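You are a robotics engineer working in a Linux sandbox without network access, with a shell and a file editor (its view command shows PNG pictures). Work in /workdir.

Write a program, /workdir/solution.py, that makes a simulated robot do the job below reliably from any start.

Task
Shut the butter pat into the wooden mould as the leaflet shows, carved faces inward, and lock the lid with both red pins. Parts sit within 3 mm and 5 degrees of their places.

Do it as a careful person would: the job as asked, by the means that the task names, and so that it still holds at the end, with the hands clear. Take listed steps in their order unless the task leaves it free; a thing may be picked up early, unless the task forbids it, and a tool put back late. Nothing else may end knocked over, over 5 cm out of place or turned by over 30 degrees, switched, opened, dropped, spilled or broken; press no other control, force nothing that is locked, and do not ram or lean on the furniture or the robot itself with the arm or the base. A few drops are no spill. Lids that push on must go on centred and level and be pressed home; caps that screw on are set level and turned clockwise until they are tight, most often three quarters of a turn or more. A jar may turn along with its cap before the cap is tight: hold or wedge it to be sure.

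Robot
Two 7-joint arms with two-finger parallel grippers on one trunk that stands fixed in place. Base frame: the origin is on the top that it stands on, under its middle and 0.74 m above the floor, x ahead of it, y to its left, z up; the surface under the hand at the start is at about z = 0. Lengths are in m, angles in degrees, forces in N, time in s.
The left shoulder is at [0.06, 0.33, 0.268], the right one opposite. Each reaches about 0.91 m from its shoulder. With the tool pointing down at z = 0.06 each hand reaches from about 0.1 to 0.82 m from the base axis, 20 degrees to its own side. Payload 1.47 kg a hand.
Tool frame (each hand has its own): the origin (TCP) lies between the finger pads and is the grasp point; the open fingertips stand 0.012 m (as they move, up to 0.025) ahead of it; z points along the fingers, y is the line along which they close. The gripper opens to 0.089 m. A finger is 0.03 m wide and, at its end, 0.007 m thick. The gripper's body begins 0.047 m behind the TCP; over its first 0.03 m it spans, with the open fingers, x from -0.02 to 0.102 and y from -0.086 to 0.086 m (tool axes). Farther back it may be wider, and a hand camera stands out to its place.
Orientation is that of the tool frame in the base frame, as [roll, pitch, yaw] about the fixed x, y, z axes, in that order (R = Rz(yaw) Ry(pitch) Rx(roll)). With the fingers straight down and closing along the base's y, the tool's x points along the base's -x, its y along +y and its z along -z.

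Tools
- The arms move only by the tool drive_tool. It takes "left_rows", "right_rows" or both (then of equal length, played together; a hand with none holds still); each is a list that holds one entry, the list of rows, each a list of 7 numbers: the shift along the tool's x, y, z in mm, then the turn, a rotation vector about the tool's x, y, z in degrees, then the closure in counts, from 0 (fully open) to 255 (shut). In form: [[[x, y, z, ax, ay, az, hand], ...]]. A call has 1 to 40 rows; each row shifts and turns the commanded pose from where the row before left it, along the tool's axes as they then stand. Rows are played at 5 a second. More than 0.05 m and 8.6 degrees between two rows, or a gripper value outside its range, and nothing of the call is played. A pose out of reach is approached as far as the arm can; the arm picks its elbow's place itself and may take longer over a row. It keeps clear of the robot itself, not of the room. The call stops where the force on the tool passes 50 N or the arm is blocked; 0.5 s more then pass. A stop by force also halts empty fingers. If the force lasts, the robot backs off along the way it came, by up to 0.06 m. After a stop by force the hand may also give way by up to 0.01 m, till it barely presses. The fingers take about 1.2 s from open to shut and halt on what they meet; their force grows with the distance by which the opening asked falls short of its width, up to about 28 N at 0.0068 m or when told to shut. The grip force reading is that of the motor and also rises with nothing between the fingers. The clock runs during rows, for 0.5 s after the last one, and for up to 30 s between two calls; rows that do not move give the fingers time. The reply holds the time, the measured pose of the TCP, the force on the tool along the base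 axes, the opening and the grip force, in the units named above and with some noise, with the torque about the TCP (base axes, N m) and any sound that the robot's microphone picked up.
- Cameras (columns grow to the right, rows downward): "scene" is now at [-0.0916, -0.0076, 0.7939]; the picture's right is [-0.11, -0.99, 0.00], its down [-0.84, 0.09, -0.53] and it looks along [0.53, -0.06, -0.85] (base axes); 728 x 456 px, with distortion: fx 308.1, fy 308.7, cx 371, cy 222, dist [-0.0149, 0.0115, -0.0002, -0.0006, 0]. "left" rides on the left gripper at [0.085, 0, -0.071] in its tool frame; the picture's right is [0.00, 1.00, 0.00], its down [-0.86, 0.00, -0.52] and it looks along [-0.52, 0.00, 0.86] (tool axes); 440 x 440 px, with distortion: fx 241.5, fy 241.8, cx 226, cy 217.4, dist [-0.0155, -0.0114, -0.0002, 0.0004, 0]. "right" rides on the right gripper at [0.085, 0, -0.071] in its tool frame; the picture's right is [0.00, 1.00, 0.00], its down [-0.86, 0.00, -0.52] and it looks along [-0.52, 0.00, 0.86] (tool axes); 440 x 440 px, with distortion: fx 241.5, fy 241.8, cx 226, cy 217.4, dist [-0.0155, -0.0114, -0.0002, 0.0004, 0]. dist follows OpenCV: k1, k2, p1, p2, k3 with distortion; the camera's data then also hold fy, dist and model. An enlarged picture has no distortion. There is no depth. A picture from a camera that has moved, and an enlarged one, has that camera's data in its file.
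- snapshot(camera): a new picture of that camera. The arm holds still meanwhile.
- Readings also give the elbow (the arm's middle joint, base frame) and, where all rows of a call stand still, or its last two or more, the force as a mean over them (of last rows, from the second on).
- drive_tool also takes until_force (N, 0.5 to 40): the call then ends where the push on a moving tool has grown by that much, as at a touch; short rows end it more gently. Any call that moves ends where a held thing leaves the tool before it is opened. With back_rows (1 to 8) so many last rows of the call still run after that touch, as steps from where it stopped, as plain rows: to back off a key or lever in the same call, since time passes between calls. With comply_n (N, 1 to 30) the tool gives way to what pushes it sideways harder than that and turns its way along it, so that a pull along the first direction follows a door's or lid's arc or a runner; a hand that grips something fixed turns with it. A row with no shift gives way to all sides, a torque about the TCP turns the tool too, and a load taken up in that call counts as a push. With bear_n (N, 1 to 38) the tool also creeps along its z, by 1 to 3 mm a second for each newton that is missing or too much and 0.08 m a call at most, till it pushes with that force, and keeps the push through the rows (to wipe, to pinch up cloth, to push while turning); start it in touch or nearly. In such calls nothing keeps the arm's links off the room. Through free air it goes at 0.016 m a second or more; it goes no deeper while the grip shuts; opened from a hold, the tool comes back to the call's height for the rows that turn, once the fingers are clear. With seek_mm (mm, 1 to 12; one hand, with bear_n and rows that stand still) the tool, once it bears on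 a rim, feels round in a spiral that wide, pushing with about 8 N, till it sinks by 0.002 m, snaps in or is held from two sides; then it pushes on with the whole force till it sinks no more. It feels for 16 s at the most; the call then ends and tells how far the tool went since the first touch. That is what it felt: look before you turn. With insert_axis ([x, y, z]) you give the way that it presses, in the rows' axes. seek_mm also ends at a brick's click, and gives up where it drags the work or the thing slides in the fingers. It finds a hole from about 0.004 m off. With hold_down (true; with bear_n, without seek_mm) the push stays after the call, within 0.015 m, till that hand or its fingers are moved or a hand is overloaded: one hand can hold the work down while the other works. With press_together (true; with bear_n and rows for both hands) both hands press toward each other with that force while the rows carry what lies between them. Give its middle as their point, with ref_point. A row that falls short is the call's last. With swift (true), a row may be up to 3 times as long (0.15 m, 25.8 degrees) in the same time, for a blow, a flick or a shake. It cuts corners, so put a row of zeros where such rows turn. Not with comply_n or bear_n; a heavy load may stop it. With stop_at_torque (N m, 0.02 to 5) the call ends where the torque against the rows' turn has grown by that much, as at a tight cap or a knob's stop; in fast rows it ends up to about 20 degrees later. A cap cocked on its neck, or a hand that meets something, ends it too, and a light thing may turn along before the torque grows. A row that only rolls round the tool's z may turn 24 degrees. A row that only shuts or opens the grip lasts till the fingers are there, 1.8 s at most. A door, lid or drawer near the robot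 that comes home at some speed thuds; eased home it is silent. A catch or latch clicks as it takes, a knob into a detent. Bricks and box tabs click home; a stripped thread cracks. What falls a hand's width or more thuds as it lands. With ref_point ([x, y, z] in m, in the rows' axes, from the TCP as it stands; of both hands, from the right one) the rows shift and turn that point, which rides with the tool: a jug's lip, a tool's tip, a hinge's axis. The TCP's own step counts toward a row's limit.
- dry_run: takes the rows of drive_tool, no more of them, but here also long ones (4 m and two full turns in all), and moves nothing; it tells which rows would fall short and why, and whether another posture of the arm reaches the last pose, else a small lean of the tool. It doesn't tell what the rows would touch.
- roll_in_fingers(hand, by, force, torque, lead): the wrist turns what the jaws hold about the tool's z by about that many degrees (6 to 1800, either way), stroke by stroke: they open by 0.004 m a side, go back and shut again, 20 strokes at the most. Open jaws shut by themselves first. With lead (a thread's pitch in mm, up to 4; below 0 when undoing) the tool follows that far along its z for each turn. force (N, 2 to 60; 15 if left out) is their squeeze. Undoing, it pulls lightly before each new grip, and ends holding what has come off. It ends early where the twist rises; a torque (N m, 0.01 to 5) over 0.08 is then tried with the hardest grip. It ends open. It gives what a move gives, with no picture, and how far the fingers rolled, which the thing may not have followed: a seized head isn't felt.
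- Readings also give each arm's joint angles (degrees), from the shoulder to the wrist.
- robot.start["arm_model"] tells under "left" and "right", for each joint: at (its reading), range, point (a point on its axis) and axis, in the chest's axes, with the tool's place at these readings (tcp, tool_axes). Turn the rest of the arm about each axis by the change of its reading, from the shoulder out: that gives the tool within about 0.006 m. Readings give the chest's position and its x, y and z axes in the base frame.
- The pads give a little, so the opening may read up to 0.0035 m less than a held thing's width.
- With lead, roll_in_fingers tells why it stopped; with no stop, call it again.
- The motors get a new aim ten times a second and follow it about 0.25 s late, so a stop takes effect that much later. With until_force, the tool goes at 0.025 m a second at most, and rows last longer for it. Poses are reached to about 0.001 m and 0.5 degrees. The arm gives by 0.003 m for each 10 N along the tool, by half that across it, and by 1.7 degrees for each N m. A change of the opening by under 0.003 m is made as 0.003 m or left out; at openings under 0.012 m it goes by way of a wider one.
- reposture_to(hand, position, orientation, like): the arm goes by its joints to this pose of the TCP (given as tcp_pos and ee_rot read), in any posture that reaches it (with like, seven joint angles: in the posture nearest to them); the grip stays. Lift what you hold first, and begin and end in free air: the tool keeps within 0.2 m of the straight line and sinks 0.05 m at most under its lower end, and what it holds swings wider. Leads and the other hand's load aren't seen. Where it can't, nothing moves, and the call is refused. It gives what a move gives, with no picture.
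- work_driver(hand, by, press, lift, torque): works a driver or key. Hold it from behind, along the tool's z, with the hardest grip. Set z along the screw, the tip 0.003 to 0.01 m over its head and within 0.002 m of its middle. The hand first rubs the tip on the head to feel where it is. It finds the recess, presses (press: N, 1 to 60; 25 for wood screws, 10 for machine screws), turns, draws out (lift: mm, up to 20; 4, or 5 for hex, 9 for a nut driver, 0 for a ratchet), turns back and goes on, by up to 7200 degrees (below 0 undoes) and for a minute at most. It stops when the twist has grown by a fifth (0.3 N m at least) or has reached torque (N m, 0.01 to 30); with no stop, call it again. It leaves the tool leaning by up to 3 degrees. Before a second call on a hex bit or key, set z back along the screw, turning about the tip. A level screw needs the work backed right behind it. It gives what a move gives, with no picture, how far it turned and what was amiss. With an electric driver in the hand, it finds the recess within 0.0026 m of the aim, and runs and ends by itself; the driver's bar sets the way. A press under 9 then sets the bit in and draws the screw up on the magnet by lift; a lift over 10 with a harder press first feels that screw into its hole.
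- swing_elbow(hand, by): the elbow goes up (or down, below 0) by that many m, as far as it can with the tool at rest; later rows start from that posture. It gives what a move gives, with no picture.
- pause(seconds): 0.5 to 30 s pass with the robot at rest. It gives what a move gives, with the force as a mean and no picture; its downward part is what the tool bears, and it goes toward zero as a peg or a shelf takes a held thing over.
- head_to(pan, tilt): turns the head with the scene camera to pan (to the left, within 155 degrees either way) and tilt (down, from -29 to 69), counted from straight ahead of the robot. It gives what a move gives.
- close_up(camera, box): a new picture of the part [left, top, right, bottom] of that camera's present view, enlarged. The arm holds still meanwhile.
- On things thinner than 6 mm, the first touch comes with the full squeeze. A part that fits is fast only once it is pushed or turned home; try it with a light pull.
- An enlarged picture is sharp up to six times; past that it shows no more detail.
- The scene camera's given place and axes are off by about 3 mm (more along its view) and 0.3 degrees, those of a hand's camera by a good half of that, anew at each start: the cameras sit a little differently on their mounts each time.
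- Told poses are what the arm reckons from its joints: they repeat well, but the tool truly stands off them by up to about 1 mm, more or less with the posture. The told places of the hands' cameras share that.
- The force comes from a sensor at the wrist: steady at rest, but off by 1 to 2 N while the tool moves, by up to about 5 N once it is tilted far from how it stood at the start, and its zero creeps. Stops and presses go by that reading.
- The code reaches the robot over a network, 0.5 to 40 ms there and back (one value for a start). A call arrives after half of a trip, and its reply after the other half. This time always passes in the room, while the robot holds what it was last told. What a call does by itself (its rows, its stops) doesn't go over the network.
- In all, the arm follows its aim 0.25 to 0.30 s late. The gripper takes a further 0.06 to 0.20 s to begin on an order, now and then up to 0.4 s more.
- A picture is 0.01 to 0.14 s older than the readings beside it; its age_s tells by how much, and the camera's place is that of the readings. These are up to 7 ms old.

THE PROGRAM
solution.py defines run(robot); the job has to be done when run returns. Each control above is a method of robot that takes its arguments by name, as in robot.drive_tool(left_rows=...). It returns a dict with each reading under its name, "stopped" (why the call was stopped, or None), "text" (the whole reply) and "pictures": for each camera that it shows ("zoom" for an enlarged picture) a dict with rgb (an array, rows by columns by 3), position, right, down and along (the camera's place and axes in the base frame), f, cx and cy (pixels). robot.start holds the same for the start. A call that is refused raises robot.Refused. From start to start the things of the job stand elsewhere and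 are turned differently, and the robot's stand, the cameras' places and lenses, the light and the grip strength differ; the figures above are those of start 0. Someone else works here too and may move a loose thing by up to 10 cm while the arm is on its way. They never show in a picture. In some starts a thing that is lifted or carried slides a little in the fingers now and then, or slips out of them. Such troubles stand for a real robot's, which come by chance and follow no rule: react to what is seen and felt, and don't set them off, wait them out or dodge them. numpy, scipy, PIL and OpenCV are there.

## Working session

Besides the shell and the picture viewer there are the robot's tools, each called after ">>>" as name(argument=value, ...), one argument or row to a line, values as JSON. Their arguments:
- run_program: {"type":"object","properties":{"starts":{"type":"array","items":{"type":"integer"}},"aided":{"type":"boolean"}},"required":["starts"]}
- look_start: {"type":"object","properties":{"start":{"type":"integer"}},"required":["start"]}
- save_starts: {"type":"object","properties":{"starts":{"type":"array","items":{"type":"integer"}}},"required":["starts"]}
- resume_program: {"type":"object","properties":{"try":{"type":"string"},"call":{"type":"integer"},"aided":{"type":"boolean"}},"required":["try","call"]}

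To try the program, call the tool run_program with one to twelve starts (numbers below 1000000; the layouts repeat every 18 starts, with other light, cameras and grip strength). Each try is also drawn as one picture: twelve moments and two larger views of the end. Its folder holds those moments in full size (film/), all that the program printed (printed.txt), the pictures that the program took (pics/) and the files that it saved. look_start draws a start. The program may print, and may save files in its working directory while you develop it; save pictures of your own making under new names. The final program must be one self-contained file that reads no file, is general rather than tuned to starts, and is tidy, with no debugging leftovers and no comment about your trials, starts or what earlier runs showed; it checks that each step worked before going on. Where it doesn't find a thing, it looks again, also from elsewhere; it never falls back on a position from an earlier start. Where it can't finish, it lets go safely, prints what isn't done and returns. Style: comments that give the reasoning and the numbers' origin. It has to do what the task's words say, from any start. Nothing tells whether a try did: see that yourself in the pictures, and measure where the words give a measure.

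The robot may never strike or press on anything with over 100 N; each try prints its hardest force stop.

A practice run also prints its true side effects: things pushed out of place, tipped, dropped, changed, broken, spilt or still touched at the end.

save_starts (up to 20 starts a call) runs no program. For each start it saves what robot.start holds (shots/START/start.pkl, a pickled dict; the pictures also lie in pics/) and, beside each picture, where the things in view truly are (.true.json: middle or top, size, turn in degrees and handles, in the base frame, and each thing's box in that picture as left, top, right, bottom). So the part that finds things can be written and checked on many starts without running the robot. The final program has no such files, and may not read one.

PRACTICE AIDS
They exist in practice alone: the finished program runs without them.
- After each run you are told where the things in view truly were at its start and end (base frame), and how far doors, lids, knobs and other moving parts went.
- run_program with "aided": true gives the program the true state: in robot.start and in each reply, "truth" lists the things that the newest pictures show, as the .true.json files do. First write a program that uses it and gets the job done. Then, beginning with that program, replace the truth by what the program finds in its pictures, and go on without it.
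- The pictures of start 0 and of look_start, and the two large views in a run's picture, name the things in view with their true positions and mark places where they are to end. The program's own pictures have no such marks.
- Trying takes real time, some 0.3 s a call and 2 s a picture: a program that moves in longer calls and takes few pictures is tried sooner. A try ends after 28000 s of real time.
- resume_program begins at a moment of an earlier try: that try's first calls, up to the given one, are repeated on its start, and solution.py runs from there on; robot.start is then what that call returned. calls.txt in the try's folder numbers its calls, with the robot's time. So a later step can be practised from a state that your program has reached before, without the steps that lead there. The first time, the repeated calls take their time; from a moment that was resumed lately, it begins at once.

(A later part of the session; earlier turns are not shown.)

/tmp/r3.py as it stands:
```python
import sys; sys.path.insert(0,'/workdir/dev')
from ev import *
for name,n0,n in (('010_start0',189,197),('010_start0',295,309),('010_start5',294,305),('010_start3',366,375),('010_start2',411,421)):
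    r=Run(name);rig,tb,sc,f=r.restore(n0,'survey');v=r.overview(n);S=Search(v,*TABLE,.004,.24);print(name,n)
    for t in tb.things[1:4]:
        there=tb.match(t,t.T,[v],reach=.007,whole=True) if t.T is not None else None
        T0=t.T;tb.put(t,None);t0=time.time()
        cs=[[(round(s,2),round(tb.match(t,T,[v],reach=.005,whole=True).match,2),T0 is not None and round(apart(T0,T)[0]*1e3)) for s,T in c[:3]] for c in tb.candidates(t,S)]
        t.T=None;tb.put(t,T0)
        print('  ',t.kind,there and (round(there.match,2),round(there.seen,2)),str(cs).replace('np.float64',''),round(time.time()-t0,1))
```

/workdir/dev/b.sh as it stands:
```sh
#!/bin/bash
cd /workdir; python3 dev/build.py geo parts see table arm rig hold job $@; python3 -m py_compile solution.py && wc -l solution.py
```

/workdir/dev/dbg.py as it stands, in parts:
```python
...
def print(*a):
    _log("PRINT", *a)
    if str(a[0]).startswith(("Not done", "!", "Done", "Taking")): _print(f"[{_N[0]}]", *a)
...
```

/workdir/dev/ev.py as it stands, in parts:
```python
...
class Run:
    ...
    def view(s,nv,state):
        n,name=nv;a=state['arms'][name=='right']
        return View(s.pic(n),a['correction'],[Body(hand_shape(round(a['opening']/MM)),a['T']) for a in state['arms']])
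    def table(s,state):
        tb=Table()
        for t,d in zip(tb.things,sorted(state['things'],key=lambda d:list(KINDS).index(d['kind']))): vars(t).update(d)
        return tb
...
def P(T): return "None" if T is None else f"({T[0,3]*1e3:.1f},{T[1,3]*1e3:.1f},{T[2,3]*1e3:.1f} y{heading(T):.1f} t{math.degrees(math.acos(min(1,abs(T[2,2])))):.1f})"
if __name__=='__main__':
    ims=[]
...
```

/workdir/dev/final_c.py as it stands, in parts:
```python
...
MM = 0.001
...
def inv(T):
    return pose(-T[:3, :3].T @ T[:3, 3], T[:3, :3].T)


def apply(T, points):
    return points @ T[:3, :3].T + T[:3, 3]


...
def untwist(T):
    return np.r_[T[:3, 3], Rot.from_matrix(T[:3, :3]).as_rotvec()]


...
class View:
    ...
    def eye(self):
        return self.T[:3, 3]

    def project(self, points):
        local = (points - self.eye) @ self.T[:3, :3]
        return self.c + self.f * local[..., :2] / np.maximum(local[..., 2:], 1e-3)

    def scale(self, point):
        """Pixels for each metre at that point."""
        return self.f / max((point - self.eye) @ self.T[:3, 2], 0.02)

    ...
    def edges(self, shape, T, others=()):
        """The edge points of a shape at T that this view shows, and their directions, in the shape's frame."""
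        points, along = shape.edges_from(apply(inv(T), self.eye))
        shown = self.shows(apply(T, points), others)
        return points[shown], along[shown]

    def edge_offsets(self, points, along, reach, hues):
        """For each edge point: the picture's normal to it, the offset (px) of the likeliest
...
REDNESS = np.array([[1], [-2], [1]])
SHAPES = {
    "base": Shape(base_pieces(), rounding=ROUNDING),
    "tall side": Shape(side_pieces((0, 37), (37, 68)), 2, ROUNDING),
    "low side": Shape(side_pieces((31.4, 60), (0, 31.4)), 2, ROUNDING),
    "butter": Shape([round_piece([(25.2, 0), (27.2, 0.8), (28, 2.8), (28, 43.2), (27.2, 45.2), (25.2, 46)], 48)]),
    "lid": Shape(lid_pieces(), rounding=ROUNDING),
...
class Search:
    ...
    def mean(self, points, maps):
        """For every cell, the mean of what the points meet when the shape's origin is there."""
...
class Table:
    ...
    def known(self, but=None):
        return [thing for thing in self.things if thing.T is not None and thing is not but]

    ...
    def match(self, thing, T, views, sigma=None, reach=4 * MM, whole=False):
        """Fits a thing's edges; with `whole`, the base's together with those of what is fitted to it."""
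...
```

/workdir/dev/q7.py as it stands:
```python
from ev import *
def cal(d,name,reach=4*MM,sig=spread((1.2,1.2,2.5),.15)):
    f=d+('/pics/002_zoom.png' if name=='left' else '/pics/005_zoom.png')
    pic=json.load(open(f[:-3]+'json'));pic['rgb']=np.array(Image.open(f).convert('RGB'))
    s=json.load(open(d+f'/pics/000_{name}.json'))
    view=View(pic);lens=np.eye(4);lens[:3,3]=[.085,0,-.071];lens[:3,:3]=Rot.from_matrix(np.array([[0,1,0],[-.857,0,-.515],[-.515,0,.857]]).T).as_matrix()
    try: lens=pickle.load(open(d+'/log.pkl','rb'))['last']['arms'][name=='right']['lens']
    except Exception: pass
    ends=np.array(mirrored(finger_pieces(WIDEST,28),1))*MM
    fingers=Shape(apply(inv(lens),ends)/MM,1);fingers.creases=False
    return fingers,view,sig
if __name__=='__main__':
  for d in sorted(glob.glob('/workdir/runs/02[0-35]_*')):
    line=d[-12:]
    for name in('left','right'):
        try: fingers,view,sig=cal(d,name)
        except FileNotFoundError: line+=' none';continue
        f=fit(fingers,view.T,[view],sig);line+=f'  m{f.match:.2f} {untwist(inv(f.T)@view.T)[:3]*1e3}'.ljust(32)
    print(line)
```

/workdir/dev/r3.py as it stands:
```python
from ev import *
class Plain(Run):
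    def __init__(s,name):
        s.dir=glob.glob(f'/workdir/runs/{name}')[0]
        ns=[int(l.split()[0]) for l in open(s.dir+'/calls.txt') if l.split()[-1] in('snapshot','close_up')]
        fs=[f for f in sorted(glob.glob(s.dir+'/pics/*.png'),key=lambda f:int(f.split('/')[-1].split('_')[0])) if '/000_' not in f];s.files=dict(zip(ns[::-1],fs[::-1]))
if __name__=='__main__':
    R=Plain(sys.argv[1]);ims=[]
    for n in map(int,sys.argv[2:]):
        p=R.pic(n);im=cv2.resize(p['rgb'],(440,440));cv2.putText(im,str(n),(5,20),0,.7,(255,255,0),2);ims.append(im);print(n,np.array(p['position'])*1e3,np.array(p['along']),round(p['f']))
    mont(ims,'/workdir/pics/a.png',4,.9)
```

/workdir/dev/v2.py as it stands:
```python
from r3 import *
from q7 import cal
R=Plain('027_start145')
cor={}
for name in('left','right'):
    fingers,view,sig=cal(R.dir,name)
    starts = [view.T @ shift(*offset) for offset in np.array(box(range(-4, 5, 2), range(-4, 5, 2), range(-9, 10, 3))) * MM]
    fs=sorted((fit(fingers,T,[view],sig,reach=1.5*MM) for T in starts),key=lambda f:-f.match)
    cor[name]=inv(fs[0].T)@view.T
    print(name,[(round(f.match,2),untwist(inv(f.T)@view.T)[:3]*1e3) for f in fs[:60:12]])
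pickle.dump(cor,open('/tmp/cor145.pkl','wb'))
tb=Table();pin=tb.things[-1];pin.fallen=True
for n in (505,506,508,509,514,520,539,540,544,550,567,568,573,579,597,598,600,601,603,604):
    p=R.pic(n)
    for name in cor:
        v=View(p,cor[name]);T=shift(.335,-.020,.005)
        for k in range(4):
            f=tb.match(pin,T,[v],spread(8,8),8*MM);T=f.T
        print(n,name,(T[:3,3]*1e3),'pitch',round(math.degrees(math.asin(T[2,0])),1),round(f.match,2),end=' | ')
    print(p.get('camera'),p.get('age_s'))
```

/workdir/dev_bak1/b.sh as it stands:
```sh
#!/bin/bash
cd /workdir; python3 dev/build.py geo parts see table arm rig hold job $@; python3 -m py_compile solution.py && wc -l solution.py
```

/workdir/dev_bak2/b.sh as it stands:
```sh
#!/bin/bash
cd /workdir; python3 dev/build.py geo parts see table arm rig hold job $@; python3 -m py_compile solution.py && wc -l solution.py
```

```bash
cd /workdir/dev && sed -i "s#f=d+('/pics/002_zoom.png' if name=='left' else '/pics/005_zoom.png')#f=sorted(glob.glob(d+'/pics/*_zoom.png'))[name=='right']#" q7.py && python3 v2.py | sed 's/np.float64//g'
```

```text
left [((0.59), array([ 0.29,  0.48, -0.74])), ((0.44), array([ 1.12,  0.2 , -2.65])), ((0.39), array([ 0.61, -0.16, -1.45])), ((0.36), array([ 1.89, -2.03, -1.11])), ((0.34), array([-2.54,  0.52,  5.77]))]
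right [((0.62), array([1.61, 2.05, 3.9 ])), ((0.42), array([ 1.84, -4.5 ,  1.35])), ((0.36), array([2.32, 3.07, 5.77])), ((0.34), array([ 3.74,  0.53, -1.59])), ((0.32), array([ 0.22, -2.06, -7.06]))]
505 left [341.31 -19.84  -2.01] pitch -3.9 1.0 | 505 right [337.45 -20.98  -5.22] pitch -4.0 1.0 | None 0.019
506 left [343.35 -19.9    4.3 ] pitch -1.6 1.0 | 506 right [339.5  -21.04   1.08] pitch -1.7 1.0 | None 0.036
508 left [341.02 -19.63  -1.02] pitch -3.2 1.0 | 508 right [337.08 -20.79  -4.06] pitch -3.3 1.0 | None 0.036
509 left [343.17 -19.91   4.4 ] pitch -1.1 1.0 | 509 right [339.22 -21.08   1.36] pitch -1.2 1.0 | None 0.046
514 left [334.76  -9.56 -10.83] pitch -10.0 0.94 | 514 right [335.73  -9.47 -15.06] pitch -10.3 0.94 | None 0.024
520 left [333.91 -33.87 -19.25] pitch -8.8 0.93 | 520 right [333.12 -32.87 -23.2 ] pitch -9.3 0.94 | None 0.029
539 left [340.56 -22.54  -1.98] pitch 2.1 1.0 | 539 right [344.81 -21.42  -5.37] pitch 2.6 1.0 | None 0.05
540 left [337.69 -21.95   3.42] pitch 1.7 1.0 | 540 right [341.77 -20.81   0.49] pitch 1.8 1.0 | None 0.02
544 left [334.75  -9.35 -11.64] pitch -12.4 0.94 | 544 right [335.65  -9.14 -16.07] pitch -13.2 0.94 | None 0.034
550 left [333.59 -33.92 -18.86] pitch -9.3 0.94 | 550 right [332.75 -33.36 -23.65] pitch -9.7 0.94 | None 0.032
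567 left [346.42 -21.2   -8.05] pitch 4.6 1.0 | 567 right [350.47 -20.08 -10.92] pitch 4.6 1.0 | None 0.04
568 left [342.35 -20.68  -0.32] pitch 2.6 1.0 | 568 right [346.4  -19.55  -3.2 ] pitch 2.6 1.0 | None 0.05
573 left [333.99 -33.78 -18.48] pitch -6.5 0.93 | 573 right [333.1  -33.12 -23.1 ] pitch -10.1 0.94 | None 0.044
579 left [334.23  -6.59 -15.78] pitch -6.6 0.91 | 579 right [335.09  -5.99 -20.85] pitch -6.6 0.91 | None 0.051
597 left [335.76 -21.07  -8.17] pitch -6.0 1.0 | 597 right [331.91 -22.23 -11.32] pitch -6.0 1.0 | None 0.043
598 left [339.28 -21.02   0.61] pitch -2.5 1.0 | 598 right [335.42 -22.18  -2.56] pitch -2.6 1.0 | None 0.023
600 left [335.84 -20.81  -6.48] pitch -5.4 1.0 | 600 right [331.9  -21.99  -9.37] pitch -5.4 1.0 | None 0.043
601 left [338.95 -21.05   0.86] pitch -2.0 1.0 | 601 right [334.96 -22.23  -2.14] pitch -2.1 1.0 | None 0.033
603 left [337.42 -20.75  -2.22] pitch -2.3 1.0 | 603 right [333.39 -21.95  -5.22] pitch -2.3 1.0 | None 0.023
604 left [339.28 -21.     1.7 ] pitch -1.2 0.99 | 604 right [335.3  -22.21  -1.25] pitch -1.3 0.99 | None 0.03
```

```bash
cd /workdir && for r in 020 021 022 023 024 025 026 027; do echo "== $r: $(ls -d runs/${r}_* | wc -l) runs"; grep -H "Taking stock" runs/${r}_*/printed.txt | sed 's/runs\///; s/\/printed.txt:Taking stock again, as//' | cut -c1-90; done
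```

```text
== 020: 4 runs
== 021: 12 runs
021_start80/printed.txt:[44] Taking stock again, as the left hand was stopped: stopped in 
021_start82/printed.txt:[186] Taking stock again, as the left hand was stopped: stopped in
021_start82/printed.txt:[306] Taking stock again, as the butter has slipped out.
021_start84/printed.txt:[194] Taking stock again, as the left arm was stopped: stopped (le
021_start84/printed.txt:[240] Taking stock again, as the low side has to be laid down in a
021_start84/printed.txt:[415] Taking stock again, as the lid isn't where it should be.
021_start84/printed.txt:[612] Taking stock again, as the pin has slid too far in the finge
021_start88/printed.txt:[194] Taking stock again, as the left hand was stopped: stopped in
021_start88/printed.txt:[412] Taking stock again, as the left hand was stopped: stopped in
021_start90/printed.txt:[457] Taking stock again, as the pin has slid too far in the finge
021_start91/printed.txt:[328] Taking stock again, as the lid has slipped out.
021_start91/printed.txt:[485] Taking stock again, as no free way for the right arm.
021_start91/printed.txt:[534] Taking stock again, as no free way for the right arm.
021_start91/printed.txt:[580] Taking stock again, as the left hand was stopped: stopped in
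== 022: 6 runs
022_start92/printed.txt:[35] Taking stock again, as dropped the tall side.
022_start92/printed.txt:[166] Taking stock again, as dropped the low side.
022_start92/printed.txt:[343] Taking stock again, as dropped the butter.
022_start92/printed.txt:[494] Taking stock again, as dropped the pin.
022_start93/printed.txt:[32] Taking stock again, as dropped the tall side.
022_start93/printed.txt:[112] Taking stock again, as the tall side has to be laid down in 
022_start93/printed.txt:[214] Taking stock again, as dropped the low side.
022_start93/printed.txt:[306] Taking stock again, as the low side has to be laid down in a
022_start93/printed.txt:[428] Taking stock again, as dropped the butter.
022_start93/printed.txt:[540] Taking stock again, as dropped the lid.
022_start93/printed.txt:[630] Taking stock again, as dropped the pin.
022_start94/printed.txt:[42] Taking stock again, as dropped the tall side.
022_start94/printed.txt:[178] Taking stock again, as dropped the low side.
022_start94/printed.txt:[291] Taking stock again, as the carved face of a low side can't b
022_start94/printed.txt:[378] Taking stock again, as the carved face of a low side can't b
022_start94/printed.txt:[483] Taking stock again, as the carved face of a low side can't b
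022_start94/printed.txt:[527] Taking stock again, as the carved face of a low side can't b
022_start94/printed.txt:[567] Taking stock again, as the carved face of a low side can't b
022_start94/printed.txt:[610] Taking stock again, as the carved face of a low side can't b
022_start94/printed.txt:[654] Taking stock again, as the carved face of a low side can't b
022_start94/printed.txt:[697] Taking stock again, as the carved face of a low side can't b
022_start94/printed.txt:[741] Taking stock again, as the carved face of a low side can't b
022_start94/printed.txt:[785] Taking stock again, as the carved face of a low side can't b
022_start94/printed.txt:[829] Taking stock again, as the carved face of a low side can't b
022_start94/printed.txt:[870] Taking stock again, as the carved face of a low side can't b
022_start94/printed.txt:[914] Taking stock again, as the carved face of a low side can't b
022_start94/printed.txt:[959] Taking stock again, as the carved face of a low side can't b
022_start94/printed.txt:[1002] Taking stock again, as the carved face of a low side can't 
022_start94/printed.txt:[1046] Taking stock again, as the carved face of a low side can't 
022_start94/printed.txt:[1089] Taking stock again, as the carved face of a low side can't 
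022_start94/printed.txt:[1133] Taking stock again, as the carved face of a low side can't 
022_start94/printed.txt:[1177] Taking stock again, as the carved face of a low side can't 
022_start94/printed.txt:[1217] Taking stock again, as the carved face of a low side can't 
022_start94/printed.txt:[1261] Taking stock again, as the carved face of a low side can't 
022_start94/printed.txt:[1305] Taking stock again, as the carved face of a low side can't 
022_start95/printed.txt:[33] Taking stock again, as dropped the tall side.
022_start95/printed.txt:[112] Taking stock again, as the tall side has to be laid down in 
022_start95/printed.txt:[211] Taking stock again, as dropped the low side.
022_start95/printed.txt:[313] Taking stock again, as the low side has to be laid down in a
022_start95/printed.txt:[434] Taking stock again, as the low side has to be laid down in a
022_start95/printed.txt:[480] Taking stock again, as the low side has to be laid down in a
022_start95/printed.txt:[526] Taking stock again, as the low side has to be laid down in a
022_start95/printed.txt:[572] Taking stock again, as the low side has to be laid down in a
022_start95/printed.txt:[639] Taking stock again, as the low side has to be laid down in a
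022_start95/printed.txt:[704] Taking stock again, as the low side has to be laid down in a
022_start95/printed.txt:[750] Taking stock again, as the low side has to be laid down in a
022_start95/printed.txt:[755] Taking stock again, as the low side has slipped out.
022_start95/printed.txt:[795] Taking stock again, as the low side has to be laid down in a
022_start95/printed.txt:[799] Taking stock again, as the low side has slipped out.
022_start95/printed.txt:[837] Taking stock again, as the low side has to be laid down in a
022_start95/printed.txt:[879] Taking stock again, as the low side has to be laid down in a
022_start95/printed.txt:[936] Taking stock again, as the low side has to be laid down in a
022_start95/printed.txt:[940] Taking stock again, as the low side has slipped out.
022_start95/printed.txt:[986] Taking stock again, as the low side has to be laid down in a
022_start95/printed.txt:[1060] Taking stock again, as the low side has to be laid down in 
022_start95/printed.txt:[1108] Taking stock again, as the low side has to be laid down in 
022_start95/printed.txt:[1150] Taking stock again, as the low side has to be laid down in 
022_start95/printed.txt:[1196] Taking stock again, as the low side has to be laid down in 
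022_start95/printed.txt:[1244] Taking stock again, as the low side has to be laid down in 
022_start96/printed.txt:[42] Taking stock again, as dropped the tall side.
022_start96/printed.txt:[129] Taking stock again, as the tall side has to be laid down in 
022_start96/printed.txt:[179] Taking stock again, as the tall side has slipped out.
022_start96/printed.txt:[275] Taking stock again, as dropped the low side.
022_start96/printed.txt:[522] Taking stock again, as dropped the lid.
022_start96/printed.txt:[677] Taking stock again, as dropped the pin.
022_start96/printed.txt:[717] Taking stock again, as the pin has to be laid down in a bett
022_start97/printed.txt:[47] Taking stock again, as dropped the tall side.
022_start97/printed.txt:[127] Taking stock again, as the tall side has to be laid down in 
022_start97/printed.txt:[231] Taking stock again, as dropped the low side.
022_start97/printed.txt:[333] Taking stock again, as the low side has to be laid down in a
022_start97/printed.txt:[520] Taking stock again, as dropped the lid.
022_start97/printed.txt:[609] Taking stock again, as dropped the pin.
022_start97/printed.txt:[695] Taking stock again, as no hand can take the pin.
022_start97/printed.txt:[722] Taking stock again, as no hand can take the pin.
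022_start97/printed.txt:[745] Taking stock again, as no hand can take the pin.
022_start97/printed.txt:[768] Taking stock again, as no hand can take the pin.
022_start97/printed.txt:[791] Taking stock again, as no hand can take the pin.
022_start97/printed.txt:[814] Taking stock again, as no hand can take the pin.
022_start97/printed.txt:[837] Taking stock again, as no hand can take the pin.
022_start97/printed.txt:[860] Taking stock again, as no hand can take the pin.
022_start97/printed.txt:[883] Taking stock again, as no hand can take the pin.
022_start97/printed.txt:[906] Taking stock again, as no hand can take the pin.
022_start97/printed.txt:[929] Taking stock again, as no hand can take the pin.
022_start97/printed.txt:[952] Taking stock again, as no hand can take the pin.
022_start97/printed.txt:[975] Taking stock again, as no hand can take the pin.
022_start97/printed.txt:[998] Taking stock again, as no hand can take the pin.
022_start97/printed.txt:[1021] Taking stock again, as no hand can take the pin.
022_start97/printed.txt:[1044] Taking stock again, as no hand can take the pin.
022_start97/printed.txt:[1067] Taking stock again, as no hand can take the pin.
022_start97/printed.txt:[1090] Taking stock again, as no hand can take the pin.
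== 023: 6 runs
023_start100/printed.txt:[130] Taking stock again, as dropped the low side.
023_start100/printed.txt:[290] Taking stock again, as the low side has to be laid down in 
023_start100/printed.txt:[400] Taking stock again, as dropped the butter.
023_start100/printed.txt:[532] Taking stock again, as dropped the lid.
023_start100/printed.txt:[570] Taking stock again, as the lid has to be laid down in a bet
023_start100/printed.txt:[667] Taking stock again, as dropped the pin.
023_start100/printed.txt:[711] Taking stock again, as dropped the pin.
023_start100/printed.txt:[751] Taking stock again, as dropped the pin.
023_start101/printed.txt:[146] Taking stock again, as the right hand was stopped: stopped 
023_start101/printed.txt:[259] Taking stock again, as the low side has to be laid down in 
023_start101/printed.txt:[327] Taking stock again, as the low side has slid too far in the
023_start101/printed.txt:[384] Taking stock again, as dropped the low side.
023_start101/printed.txt:[423] Taking stock again, as the low side has to be laid down in 
023_start101/printed.txt:[427] Taking stock again, as the low side has slipped out.
023_start101/printed.txt:[472] Taking stock again, as the low side has slipped out.
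023_start101/printed.txt:[519] Taking stock again, as the low side has slipped out.
023_start101/printed.txt:[564] Taking stock again, as the low side has to be laid down in 
023_start101/printed.txt:[616] Taking stock again, as the low side has to be laid down in 
023_start101/printed.txt:[667] Taking stock again, as the low side has to be laid down in 
023_start101/printed.txt:[787] Taking stock again, as dropped the butter.
023_start101/printed.txt:[898] Taking stock again, as the lid isn't where it should be.
023_start101/printed.txt:[949] Taking stock again, as dropped the lid.
023_start101/printed.txt:[1045] Taking stock again, as dropped the pin.
023_start101/printed.txt:[1094] Taking stock again, as dropped the pin.
023_start101/printed.txt:[1139] Taking stock again, as dropped the pin.
023_start102/printed.txt:[251] Taking stock again, as dropped the butter.
023_start102/printed.txt:[360] Taking stock again, as dropped the lid.
023_start102/printed.txt:[470] Taking stock again, as the lid has to be laid down in a bet
023_start103/printed.txt:[126] Taking stock again, as dropped the low side.
023_start103/printed.txt:[223] Taking stock again, as the low side has to be laid down in 
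023_start103/printed.txt:[273] Taking stock again, as the low side has to be laid down in 
023_start103/printed.txt:[322] Taking stock again, as the right hand was stopped: stopped 
023_start103/printed.txt:[362] Taking stock again, as the low side has to be laid down in 
023_start103/printed.txt:[491] Taking stock again, as dropped the butter.
023_start103/printed.txt:[648] Taking stock again, as dropped the pin.
023_start103/printed.txt:[685] Taking stock again, as dropped the pin.
023_start103/printed.txt:[740] Taking stock again, as dropped the pin.
023_start98/printed.txt:[41] Taking stock again, as the tall side has slipped out.
023_start98/printed.txt:[174] Taking stock again, as dropped the low side.
023_start98/printed.txt:[207] Taking stock again, as the carved face of a tall side can't 
023_start98/printed.txt:[384] Taking stock again, as the low side has to be laid down in a
023_start98/printed.txt:[438] Taking stock again, as the low side has to be laid down in a
023_start98/printed.txt:[568] Taking stock again, as dropped the butter.
023_start98/printed.txt:[684] Taking stock again, as dropped the lid.
023_start98/printed.txt:[848] Taking stock again, as the lid has to be laid down in a bett
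023_start98/printed.txt:[852] Taking stock again, as the lid has slipped out.
023_start98/printed.txt:[1006] Taking stock again, as the fingers missed the lid.
023_start98/printed.txt:[1050] Taking stock again, as the lid has to be laid down in a bet
023_start98/printed.txt:[1102] Taking stock again, as the lid has to be laid down in a bet
023_start98/printed.txt:[1198] Taking stock again, as dropped the pin.
023_start98/printed.txt:[1246] Taking stock again, as dropped the pin.
023_start98/printed.txt:[1349] Taking stock again, as dropped the pin.
023_start98/printed.txt:[1423] Taking stock again, as the pin has to be laid down in a bet
023_start98/printed.txt:[1427] Taking stock again, as the pin has slipped out.
023_start98/printed.txt:[1475] Taking stock again, as the pin has to be laid down in a bet
023_start99/printed.txt:[195] Taking stock again, as dropped the low side.
023_start99/printed.txt:[323] Taking stock again, as dropped the butter.
023_start99/printed.txt:[432] Taking stock again, as dropped the lid.
023_start99/printed.txt:[527] Taking stock again, as dropped the pin.
023_start99/printed.txt:[567] Taking stock again, as dropped the pin.
023_start99/printed.txt:[608] Taking stock again, as dropped the pin.
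023_start99/printed.txt:[717] Taking stock again, as the pin has to be laid down in a bett
== 024: 12 runs
024_start113 the left hand was stopped: stopped in row 6 (left hand): the held thing left 
024_start114 the pin sits 3 mm and 1 degrees off its place.
024_start115 the left hand was stopped: stopped in row 11 (left hand): the held thing left
024_start115 the pin has to be laid down in a better way.
024_start121 the pin sits 3 mm and 0 degrees off its place.
== 025: 3 runs
025_start112/printed.txt:[142] Taking stock again, as the low side has slipped out.
025_start112/printed.txt:[188] Taking stock again, as the right hand was stopped: stopped 
025_start112/printed.txt:[289] Taking stock again, as the low side has to be laid down in 
025_start112/printed.txt:[338] Taking stock again, as the low side has to be laid down in 
025_start112/printed.txt:[410] Taking stock again, as the low side has slipped out.
025_start112/printed.txt:[446] Taking stock again, as the carved face of a low side can't 
025_start112/printed.txt:[471] Taking stock again, as the carved face of a low side can't 
025_start112/printed.txt:[497] Taking stock again, as the carved face of a low side can't 
025_start112/printed.txt:[522] Taking stock again, as the carved face of a low side can't 
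025_start112/printed.txt:[547] Taking stock again, as the carved face of a low side can't 
025_start112/printed.txt:[572] Taking stock again, as the carved face of a low side can't 
025_start112/printed.txt:[597] Taking stock again, as the carved face of a low side can't 
025_start112/printed.txt:[622] Taking stock again, as the carved face of a low side can't 
025_start112/printed.txt:[647] Taking stock again, as the carved face of a low side can't 
025_start112/printed.txt:[672] Taking stock again, as the carved face of a low side can't 
025_start112/printed.txt:[707] Taking stock again, as the carved face of a low side can't 
025_start112/printed.txt:[732] Taking stock again, as the carved face of a low side can't 
025_start112/printed.txt:[757] Taking stock again, as the carved face of a low side can't 
025_start112/printed.txt:[791] Taking stock again, as the carved face of a low side can't 
025_start112/printed.txt:[816] Taking stock again, as the carved face of a low side can't 
== 026: 12 runs
026_start122 the right hand was stopped: stopped in row 4 (right hand): the held thing lef
026_start122 the right hand was stopped: stopped in row 8 (right hand): the held thing lef
026_start122 the pin has slid too far in the fingers.
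026_start124 the left hand was stopped: stopped in row 6 (left hand): the held thing left 
026_start124 the tall side isn't where it should be.
026_start124 the left hand was stopped: stopped in row 12 (left hand): the held thing left
026_start124 the left hand was stopped: stopped in row 11 (left hand): the held thing left
026_start124 the pin has slid too far in the fingers.
026_start124 the pin isn't where it was seen.
026_start124 no hand can take the pin.
026_start124 no hand can take the pin.
026_start124 no hand can take the pin.
026_start124 no hand can take the pin.
026_start124 the pin isn't where it was seen.
026_start124 no hand can take the pin.
026_start124 no hand can take the pin.
026_start124 no hand can take the pin.
026_start124 no hand can take the pin.
026_start124 the pin isn't where it was seen.
026_start124 no hand can take the pin.
026_start124 no hand can take the pin.
026_start124 no hand can take the pin.
026_start124 the pin isn't where it was seen.
026_start126 the left hand was stopped: stopped in row 10 (left hand): the held thing left
026_start126 the right hand was stopped: stopped in row 5 (right hand): the held thing lef
026_start128 the right hand was stopped: stopped in row 12 (right hand): the held thing le
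026_start128 the low side has slipped out.
026_start128 the right hand was stopped: stopped in row 6 (right hand): the held thing lef
026_start128 the low side has to be laid down in a better way.
026_start128 the left hand was stopped: stopped in row 15 (left hand): the held thing left
026_start128 the pin has to be laid down in a better way.
026_start130 the lid has slipped out.
026_start131 the right hand was stopped: stopped in row 6 (right hand): the held thing lef
026_start131 the right hand was stopped: stopped in row 4 (right hand): the held thing lef
== 027: 12 runs
027_start137 the pin has slid too far in the fingers.
027_start138 the pin has slid too far in the fingers.
027_start139 the right hand was stopped: stopped in row 4 (right hand): the held thing lef
027_start140 the left hand was stopped: stopped in row 11 (left hand): the held thing left
027_start140 the low side has to be laid down in a better way.
027_start140 the low side has slipped out.
027_start140 the low side has to be laid down in a better way.
027_start140 the pin has slid too far in the fingers.
027_start140 the pin has to be laid down in a better way.
027_start141 the left hand was stopped: stopped in row 13 (left hand): the held thing left
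027_start142 the pin has slid too far in the fingers.
027_start142 the pin has slid too far in the fingers.
027_start143 the low side has slipped out.
027_start144 the pin has slid too far in the fingers.
027_start145 the pin has slid too far in the fingers.
027_start145 no hand can take the pin.
027_start145 no hand can take the pin.
027_start145 no hand can take the pin.
```

```bash
cd /workdir/dev && cat dbg.py; sed -n '/^def fit/,/^# ------/p' geo.py | tail -22; ls /workdir/runs | sed 's/_start.*//' | uniq -c | tail -14; for d in /workdir/runs/0{19,20,21,22,23,25}_*; do [ -f $d/log.pkl ] && echo -n "$(basename $d) "; done
```

```text
from job import *


import os, pickle, time, traceback
np.set_printoptions(precision=2, suppress=True, linewidth=200)
_LOG = open("log.txt", "w"); _N = [0]; _EV = []; _JOB = []; _T0 = time.time(); _CLOCK = [0]; _TRUTH = {}; _FIT = [None]
_print = print
def _log(*a):
    _LOG.write(f"[{_N[0]} {_CLOCK[0]:.0f}s] " + " ".join(map(str, a)) + "\n"); _LOG.flush()
def print(*a):
    _log("PRINT", *a)
    if str(a[0]).startswith(("Not done", "!", "Done", "Taking")): _print(f"[{_N[0]}]", *a)
def _p(T): return "None" if T is None else f"({T[0,3]*1e3:.1f},{T[1,3]*1e3:.1f},{T[2,3]*1e3:.1f} y{heading(T):.1f} t{math.degrees(math.acos(min(1,abs(T[2,2])))):.1f})"
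def _v(T): return untwist(T) * [1e3, 1e3, 1e3, 57.3, 57.3, 57.3]
def _state():
    j = _JOB[0]; f = _FIT[0]
    return dict(things=[{k: v for k, v in vars(t).items() if k != "shape"} for t in j.table.things], area=j.rig.area,
                arms=[dict(T=a.T, q=a.q, aim=a.aim, opening=a.opening, closure=a.closure, correction=a.correction, calibrated=a.calibrated, lens=a.lens, load=a.load and a.load.T) for a in j.rig.arms],
                fitting=f and dict(kind=f.kind, thing=f.thing and j.table.things.index(f.thing), arm=f.arm and f.arm.name, watcher=f.watcher and f.watcher.name, seat=f.seat, home=f.home, grasp=f.grasp and tuple(f.grasp)))
_call = Rig.call
def _logged_call(self, control, **k):
    try: r = _call(self, control, **k)
    except Trouble as e:
        _log("REFUSED", e); raise
    _N[0] += 1; _CLOCK[0] = r.get("clock", _CLOCK[0])
    if r.get("truth"): _TRUTH[_N[0]] = r["truth"]
    name = k.get("hand") or k.get("camera") or ("left" if "left_rows" in k else "right")
    a = next((a for a in self.arms if a.name == name), None)
    if control in ("drive_tool", "reposture_to", "pause"):
        rows = k.get(name + "_rows", [[]])[0]
        _log("   ", control[:5], name[0], len(rows), _p(a.T), f"F{np.array(r[name + '_wrist_force'])} o{a.opening*1e3:.1f} g{a.squeeze}", r["stopped"] or "", f"dq{abs(np.degrees(a.q) - k['like']).max():.0f}" if "like" in k else "")
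        extra = [l for l in r["text"].split("\n") if not l.startswith(("left_", "right_", "clock", "chest", "head", "truth", "left joints", "right joints", "stopped"))]
        if extra: _log("    TEXT", " | ".join(extra)[:300])
    return r
Rig.call = _logged_call
_match = Table.match
def _logged_match(self, thing, T, views, *a, **k):
    f = _match(self, thing, T, views, *a, **k)
    _EV.append(dict(n=_N[0], views=[getattr(v, "n", None) for v in views], viewT=[v.T for v in views], i=self.things.index(thing), T0=T, T=f.T, match=f.match, seen=f.seen, args=(a, k), state=_state()))
    if getattr(views[0], "n", None): _log("     fit", thing.kind, len(views), f"m{f.match:.2f} q{f.merit:.2f} s{f.seen:.2f}", _p(f.T), _v(inv(T) @ f.T))
    return f
Table.match = _logged_match
_look = Arm.look
def _logged_look(self, *a):
    v = _look(self, *a); v.n = (_N[0], self.name); return v
Arm.look = _logged_look
def _wrap(name, f):
    def g(self, *a, **k):
        if isinstance(self, Fitting): _FIT[0] = self
        _log("==", name, getattr(self, "kind", ""), *[getattr(x, "kind", getattr(x, "name", x if isinstance(x, (str, bool, float)) else "")) for x in a])
        _STATES[_N[0], name] = _state(); before = isinstance(self, Fitting) and self.arm and self.arm.load and self.arm.load.T
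        try: r = f(self, *a, **k)
        except Trouble as e:
            _log("TROUBLE in", name, e); raise
        if name in ("retrieve",): _log("      found", _p(a[0].T), a[0].faced)
        if name in ("review",): _log("      review", r, *[_v(t.seat) for t in self.table.fitted()[-2:]])
        if name in ("survey", "search"):
            for t in self.table.things: _log("     ", t.kind, _p(t.T), "" if t.faced else "unfaced", "" if t.seat is None else "fitted")
        if name == "sight": _log("  slid", _v(inv(before) @ self.arm.load.T), "off seat", _v(inv(self.base.T @ self.seat) @ self.thing.T), f"m{_EV[-1]['match']:.2f}")
        if name == "measure" and not self.thing.held: _log("  off seat", _v(inv(self.base.T @ self.seat) @ self.thing.T), f"m{_EV[-1]['match']:.2f}")
        return r
    return g
_STATES = {}
for _c in (Scout, Fitting):
    for _name, _f in list(vars(_c).items()):
        if callable(_f) and not _name.startswith("_") and _name not in ("holds", "step", "miss", "aside", "left", "hand", "onward", "shortfall", "views", "go", "find", "park", "over_butter", "watch", "let_go", "deliver", "inspect"): setattr(_c, _name, _wrap(_name, _f))
_init = Scout.__init__
def _job_init(self, *a):
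    _init(self, *a); _JOB.append(self)
Scout.__init__ = _job_init
_run = run
def run(robot):
    try: _run(robot)
    except Exception:
        _log(traceback.format_exc()); _print(traceback.format_exc()[-600:])
    finally:
        _log("real time", time.time() - _T0, "cpu", time.process_time())
        pickle.dump(dict(events=_EV, states=_STATES, truth=_TRUTH, last=_state(), start={k: v for k, v in robot.start.items()}), open("log.pkl", "wb"))
        rows = []
        for view, scale, tolerance in zip(views, scales, tolerances):
            points, along = view.edges(shape, T, others)
            if len(points):
                r = max(1.5 * tolerance, reach * scale / 1.7 ** k)
                normal, offset, contrast = view.edge_offsets(apply(T, points), along @ T[:3, :3].T, r, shape.hues)
                rate = view.pixel_rates(apply(T, points), normal) @ T[:3, :3]
                rows.append(np.c_[np.c_[rate, np.cross(points, rate), offset, 0 * offset + r] / tolerance, contrast])
        if not rows:
            return Fit(T, 0.0, 0.0, 0.0)
        table = np.concatenate(rows)
        J, offset, r, weight = table[:, :6], table[:, 6], table[:, 7], np.clip((table[:, 8] - 0.008) / 0.04, 0, 1)
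        drift, step = untwist(inv(prior) @ T), np.zeros(6)
        for width in (r, r / 2, r / 3, r / 3):
            w = weight / (1 + ((offset - J @ step) / width) ** 2) ** 2 / np.maximum(1.0, r / 2) ** 2
            step = np.linalg.solve(J.T * w @ J + np.diag(sigma ** -2.0), J.T * w @ offset - drift / sigma ** 2)
        T = T @ twist(step)
    whole = sum(len(shape.edges_from(apply(inv(T), view.eye))[0]) for view in views)
    matches = (abs(offset - J @ step) < 1) * np.sqrt(weight)
    leverage = (J @ np.linalg.inv(J.T @ J + np.diag(sigma ** -2.0)) * J).sum(1)
    merit = (matches.mean() + np.average(matches, weights=leverage)) / 2
    return Fit(T, matches.mean(), min(1.0, len(offset) / whole), (merit * len(offset) + 0.3 * 15) / (len(offset) + 15))
      1 014
      1 015
      1 016
      1 017
      1 018
      4 019
      4 020
     12 021
      6 022
      6 023
     12 024
      3 025
     12 026
     12 027
019_start67 019_start71 019_start72 019_start74 020_start75 020_start76 020_start77 020_start79 021_start80 021_start81 021_start82 021_start83 021_start84 021_start85 021_start86 021_start87 021_start88 021_start89 021_start90 021_start91 022_start92 022_start93 022_start94 022_start95 022_start96 022_start97 023_start100 023_start101 023_start102 023_start103 023_start98 023_start99 025_start112 025_start114 025_start121 
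```

```bash
cd /workdir/dev && cat > v3.py <<'E'
from ev import *
import copy
def events(pat='02[01]_*'):
    for d in sorted(glob.glob('/workdir/runs/'+pat)):
        R=Run(d.split('/')[-1]);seen=set()
        for e in R.ev[::-1]:
            if e['state']['things'][e['i']]['kind']=='pin' and len(e['views'])>=3 and e['match']>.7 and e['n'] not in seen and e['views'][0]:
                seen.add(e['n'])
                tb=R.table(e['state']);vs=[R.view(v,e['state']) for v in e['views']]
                for v,T in zip(vs,e['viewT']): v.T=T
                yield R,e,tb,tb.things[e['i']],vs
def bias(v,T,shape,others,hues):
    pts,al=v.edges(shape,T,others)
    m=(abs(al[:,0])>.99)
    if m.sum()<20: return None
    pts,al=pts[m],al[m]
    W=apply(T,pts);n,off,c=v.edge_offsets(W,al@T[:3,:3].T,max(2,.8*MM*v.scale(T[:3,3])),hues)
    out=v.project(W)-v.project(apply(T,pts*[1,0,0]));s=np.sign((out*n).sum(1))
    side=out@n[0]>0
    if min(side.sum(),(~side).sum())<8: return None
    return (np.median((off*s)[side])+np.median((off*s)[~side]))/2
if __name__=='__main__':
    rows=[];B=[]
    for R,e,tb,pin,vs in events():
        pin.shape=copy.copy(SHAPES['pin']);res=[]
        for hues in (np.eye(3),REDNESS):
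            pin.shape.hues=hues
            f=tb.match(pin,e['T'],vs,*e['args'][0][:1],3*MM);f=tb.match(pin,f.T,vs,*e['args'][0][:1],1.5*MM);res.append(f)
        d=untwist(inv(res[0].T)@res[1].T)
        rows.append(np.r_[pin.held,d[:3]*1e3,np.degrees(d[3:]),res[0].match,res[1].match])
        for k,v in enumerate(vs):
            b=[bias(v,res[0].T,pin.shape,tb.known(pin),h) for h in (np.eye(3),REDNESS)]
            if None not in b: B.append((v.scale(res[0].T[:3,3])*MM,v.f,*b))
    rows=np.array(rows);B=np.array(B);np.save('/tmp/B.npy',B)
    for h in(1,0):
        r=rows[rows[:,0]==h];print('held',h,len(r),'mean',r.mean(0)[1:],'sd',r.std(0)[1:])
    for lo,hi in((0,1),(1,2),(2,3),(3,5),(5,8),(8,20)):
        b=B[(B[:,0]>=lo)&(B[:,0]<hi)]
        if len(b): print(lo,hi,len(b),'px/mm',b[:,0].mean().round(1),'f',b[:,1].mean().round(),'bias px',np.median(b[:,2:],0),'sd',b[:,2:].std(0))
E
time python3 v3.py
```

```text
held 1 56 mean [ 0.01 -0.02  0.07 -0.   -0.12  0.04  0.94  0.88] sd [0.14 0.08 0.26 0.   0.41 0.15 0.06 0.09]
held 0 78 mean [ 0.01  0.01 -0.01  0.   -0.01  0.01  0.98  0.96] sd [0.06 0.03 0.19 0.   0.42 0.06 0.03 0.04]
1 2 82 px/mm 1.6 f 547.0 bias px [-0.1  -0.44] sd [0.19 0.17]
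2 3 98 px/mm 2.5 f 510.0 bias px [-0.09 -0.21] sd [0.15 0.12]
3 5 133 px/mm 4.4 f 422.0 bias px [-0.08 -0.15] sd [0.21 0.12]
5 8 28 px/mm 5.6 f 672.0 bias px [-0.03 -0.16] sd [0.17 0.13]
real	0m48.269s
user	0m48.116s
sys	0m0.505s
```

```bash
cd /workdir && for s in 137 138 142 144 145; do echo "== $s"; awk '{c=$NF; if(c=="drive_tool")c="d"; else if(c=="reposture_to")c="R"; else if(c=="close_up")c="z"; else if(c=="snapshot")c="S"; else if(c=="head_to")c="H"; else if(c=="pause")c="p"; if($1>=340){ if($1%10==0) printf " %d:",$1; printf "%s",c}} END{print ""}' runs/027_start$s/calls.txt; done
```

```text
== 137
 340:dddzzzzddd 350:zzzzdRRRSz 360:dSzdSzdddd 370:dSRRzzddzz 380:zdddddddzz 390:zddddzzzdd 400:ddzzzddzzz 410:dRRRSzdSzd 420:SzdddddSRR 430:RRzzddzzzd 440:dddRRRRddd 450:pddddRRzRR 460:RRzRRHSzzz 470:zRRzRRRRzd 480:RRRRzRRRdd 490:zzzddzzzdR 500:RRRSzdSzdS 510:zdddpddSRR 520:Rzzddzzzdd 530:dddddzzzdd 540:ddzzzddddz 550:zzddzzzRRR 560:RRRzRRRRRz 570:RRHSzzzzRR 580:zRRRRzRRRR 590:zRRRddzzzd 600:ddzzzddzzz 610:RRRRzRRRRR 620:zRR
== 138
 340:zzzddddddd 350:pzzzzdddzz 360:zzdRRRRRRR 370:SzdSzdSzdd 380:dpddSRRzzd 390:dzzzddddRR 400:dddpddddRz 410:RRRRzRRHSz 420:zzzRRRzRzd 430:RRRRRSzdSz 440:dSzdddpddS 450:RRzzddzzzd 460:ddddddzzzd 470:dddzzzdddd 480:zzzddzzzRR 490:RRSzdSzdSz 500:dddddSRRzz 510:ddzzzddddd 520:ddzzzddddz 530:zzddddzzzd 540:dzzzRRRRRR 550:zRRRRRzRR
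== 142
 340:RRRRRSzdSz 350:dSzdddpddS 360:RRRRzzddzz 370:zddddRRRRd 380:ddpddddRzR 390:RRRzRRHSzz 400:zzRRzRRRRz 410:RRRRSzdSzd 420:SzdddddSRR 430:RRzzddzzzd 440:dddRRRRddd 450:pddddRzRRR 460:RRzRRRRHSz 470:zzzRRzRRRR 480:zRRRRSzdSz 490:dSzdddddSR 500:RRRzzddzzz 510:dddddddzzz 520:ddddzzzddd 530:dzzzddzzzd 540:RRRRRSzdSz 550:dSddRzRRRR 560:RzRRRRRSzd 570:SzdSzdddpd 580:dSRRRRzzdd 590:zzzddddddd 600:zzzddddzzz 610:ddddzzzddd 620:zzzddzzzRR 630:RRzRRRRzRR
== 144
 340:ddzzzzdddz 350:zzzdRRRRRR 360:SzdSzdSzdd 370:dddSRRzzdd 380:zzzddddddd 390:zzzddddzzz 400:ddddzzzddd 410:zzzdddzzzd 420:ddzzzddzzz 430:dRRRSzdSzd 440:SzdddddSRR 450:zzddzzzddd 460:dRRdddpddd 470:dRRzRRRRRz 480:RRHSzzzzRR 490:zRRRRzRRRR 500:RSzdSzdSzd 510:ddddSRRzzd 520:dzzzdddddd 530:dzzzddddzz 540:zddddzzzdd 550:dzzzddzzzR 560:RRzRRRRRzR 570:RHSzzzzRRz 580:RRRRzRRRRR 590:zRRddzzzdd 600:dzzzddzzzR 610:RRRzRRRRRz 620:RzRRRRzRRH 630:SzzzzRRzRR 640:RRRzRRRRRz 650:RRddzzzddz 660:zzRRRRzRRR 670:RRzRzRRRRz 680:RRHSzzzzRR 690:zRRRRRzRRR 700:RRzRRddzzz 710:ddzzzRRRRz 720:RRRRRzRzRR 730:RRzRRHSzzz 740:zRRzRRRRzR 750:RRRRzRRddz 760:zzddzzzRRR 770:RzRRRRRzRR
== 145
 340:dddddddpzz 350:zzdddzzzzd 360:RRRRRRRSzd 370:SzdSzddddd 380:SRRRRzzddz 390:zzdddddddz 400:zzddddzzzd 410:dddzzzddzz 420:zdRRRRRRSz 430:dSzdSzdddd 440:dSRRRzzddz 450:zzdddddddz 460:zzdddRRRdd 470:dpddddRRzR 480:RRRRzRRRHS 490:zzzzRRzRzd 500:RRRRRSzdSz 510:dddRzRRRRR 520:zRRHSzzzzR 530:RzRzRRRRRS 540:zddRzRRRRR 550:zRRHSzzzzR 560:RzRzRRRSzd 570:dRRzRRRRRz 580:RRRHSzzzzR 590:RzRzRRRSzd 600:SzdSzddddd 610:dSRRzzddzz 620:zdddddddzz 630:zddddzzzdd 640:ddzzzddzzz 650:RRRRRRzRRR 660:RRzRRR
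```

```bash
cd /workdir && dev/b.sh dbg && cat dev/lg.sh
```

```text
2450 solution.py
#!/bin/bash
# lg.sh run from to [all]
f=$(ls -d /workdir/runs/$1)/log.txt
awk -v a=$2 -v b=$3 '{n=substr($1,2)+0; if (n>=a && n<=b) print}' $f | if [ "$4" = all ]; then cat; elif [ "$4" = mov ]; then grep -v "   fit \|== measure"; else grep -v "   fit \|    drive\|    repos\|== measure\|== sight\|TEXT"; fi | cut -c1-190
```

>>> run_program(
  starts=[138,142,144],
)

```text
start 138: the program ran to its end; ended at 715 s after 556 calls; force stops 0; side effects: none; picture: runs/028_start138/film.png
truly, at the start (base frame, m): butter mould base middle [0.215, 0.111, 0.058], turned 11.0 degrees; tall carved side middle [0.357, 0.4, 0.044], turned -74.0 degrees; low carved side middle [0.3, 0.384, 0.04], turned -74.0 degrees; tall carved side middle [0.242, 0.368, 0.044], turned -74.0 degrees; low carved side middle [0.184, 0.351, 0.04], turned -74.0 degrees; butter pat middle [0.128, -0.166, 0.029], turned 149.0 degrees; mould lid middle [0.341, -0.338, 0.035], turned 88.0 degrees; locking pin middle [0.21, -0.26, 0.027], turned -90.0 degrees; locking pin middle [0.21, -0.325, 0.027], turned -90.0 degrees; butter mould leaflet middle [0.567, -0.28, 0.133], turned -87.0 degrees; slotted rack middle [0.271, 0.376, 0.011], turned -74.0 degrees; butter board middle [0.275, -0.24, 0.013], turned -90.0 degrees
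truly, at the end (base frame, m): butter mould base middle [0.215, 0.111, 0.058], turned 11.0 degrees; tall carved side middle [0.222, 0.071, 0.044], turned -169.0 degrees; low carved side middle [0.254, 0.119, 0.048], turned -79.0 degrees; tall carved side middle [0.207, 0.15, 0.044], turned 11.0 degrees; low carved side middle [0.176, 0.103, 0.048], turned 101.0 degrees; mould lid middle [0.214, 0.11, 0.093], turned 11.0 degrees; locking pin middle [0.291, 0.127, 0.095], turned 11.0 degrees; locking pin middle [0.138, 0.096, 0.095], turned -169.0 degrees
[392] Taking stock again, as the pin has slid too far in the fingers.
[556] Done: the mould is shut and locked.

start 142: the program ran to its end; ended at 775 s after 612 calls; force stops 0; side effects: none; picture: runs/028_start142/film.png
truly, at the start (base frame, m): butter mould base middle [0.293, 0.131, 0.058], turned -167.0 degrees; tall carved side middle [0.418, 0.385, 0.044], turned -83.0 degrees; low carved side middle [0.358, 0.378, 0.04], turned -83.0 degrees; tall carved side middle [0.299, 0.37, 0.044], turned -83.0 degrees; low carved side middle [0.239, 0.362, 0.04], turned -83.0 degrees; butter pat middle [0.203, -0.161, 0.033], turned -124.0 degrees; mould lid middle [0.359, -0.299, 0.035], turned -103.0 degrees; locking pin middle [0.242, -0.237, 0.027], turned -98.0 degrees; locking pin middle [0.233, -0.302, 0.027], turned -98.0 degrees; butter mould leaflet middle [0.63, -0.219, 0.133], turned -93.0 degrees; slotted rack middle [0.328, 0.374, 0.011], turned -83.0 degrees; butter board middle [0.309, -0.226, 0.013], turned -98.0 degrees
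truly, at the end (base frame, m): butter mould base middle [0.293, 0.131, 0.058], turned -168.0 degrees; tall carved side middle [0.302, 0.091, 0.044], turned -168.0 degrees; low carved side middle [0.255, 0.123, 0.048], turned 103.0 degrees; tall carved side middle [0.285, 0.17, 0.044], turned 12.0 degrees; low carved side middle [0.333, 0.139, 0.048], turned -77.0 degrees; mould lid middle [0.294, 0.131, 0.093], turned -168.0 degrees; locking pin middle [0.37, 0.148, 0.095], turned 12.0 degrees; locking pin middle [0.218, 0.114, 0.095], turned 12.0 degrees
[375] Taking stock again, as the pin has slid too far in the fingers.
[443] Taking stock again, as the pin has slid too far in the fingers.
[612] Done: the mould is shut and locked.

start 144: the program ran to its end; ended at 682 s after 554 calls; force stops 0; side effects: none; picture: runs/028_start144/film.png
truly, at the start (base frame, m): butter mould base middle [0.451, -0.088, 0.058], turned 64.0 degrees; tall carved side middle [0.163, 0.06, 0.044], turned 6.0 degrees; low carved side middle [0.169, 0.001, 0.04], turned 6.0 degrees; tall carved side middle [0.175, -0.059, 0.044], turned 6.0 degrees; low carved side middle [0.181, -0.119, 0.04], turned 6.0 degrees; butter pat middle [0.741, -0.209, 0.023], turned 172.0 degrees; mould lid middle [0.704, 0.033, 0.035], turned -161.0 degrees; locking pin middle [0.76, -0.09, 0.027], turned 0.0 degrees; locking pin middle [0.825, -0.09, 0.027], turned 0.0 degrees; slotted rack middle [0.172, -0.029, 0.011], turned 6.0 degrees
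truly, at the end (base frame, m): butter mould base middle [0.452, -0.088, 0.058], turned 64.0 degrees; tall carved side middle [0.488, -0.106, 0.044], turned -115.0 degrees; low carved side middle [0.469, -0.052, 0.048], turned -26.0 degrees; tall carved side middle [0.416, -0.071, 0.044], turned 64.0 degrees; low carved side middle [0.435, -0.124, 0.048], turned 154.0 degrees; mould lid middle [0.452, -0.088, 0.093], turned -116.0 degrees; locking pin middle [0.419, -0.159, 0.095], turned 65.0 degrees; locking pin middle [0.487, -0.018, 0.095], turned 65.0 degrees; thermos pump button middle [0.48, 0.71, 0.304], slid to -0.0 (shut 0.0, open 0.026); pump thermos lid middle [0.48, 0.709, 0.275], turned to 0.0 degrees (shut 0.0, open 100.0); pump thermos middle [0.48, 0.709, 0.135], turned 0.0 degrees; dinner plate middle [0.22, 0.63, 0.021], turned -90.0 degrees
truly, parts that move: pump thermos lid turns from 0 (shut) to 100 (open) degrees: 0 at the start, 0 to 0 on the way, 0 at the end; thermos pump button slides from 0 (shut) to 26 (open) mm: -0 at the start, -0 to -0 on the way, -0 at the end
[554] Done: the mould is shut and locked.
```

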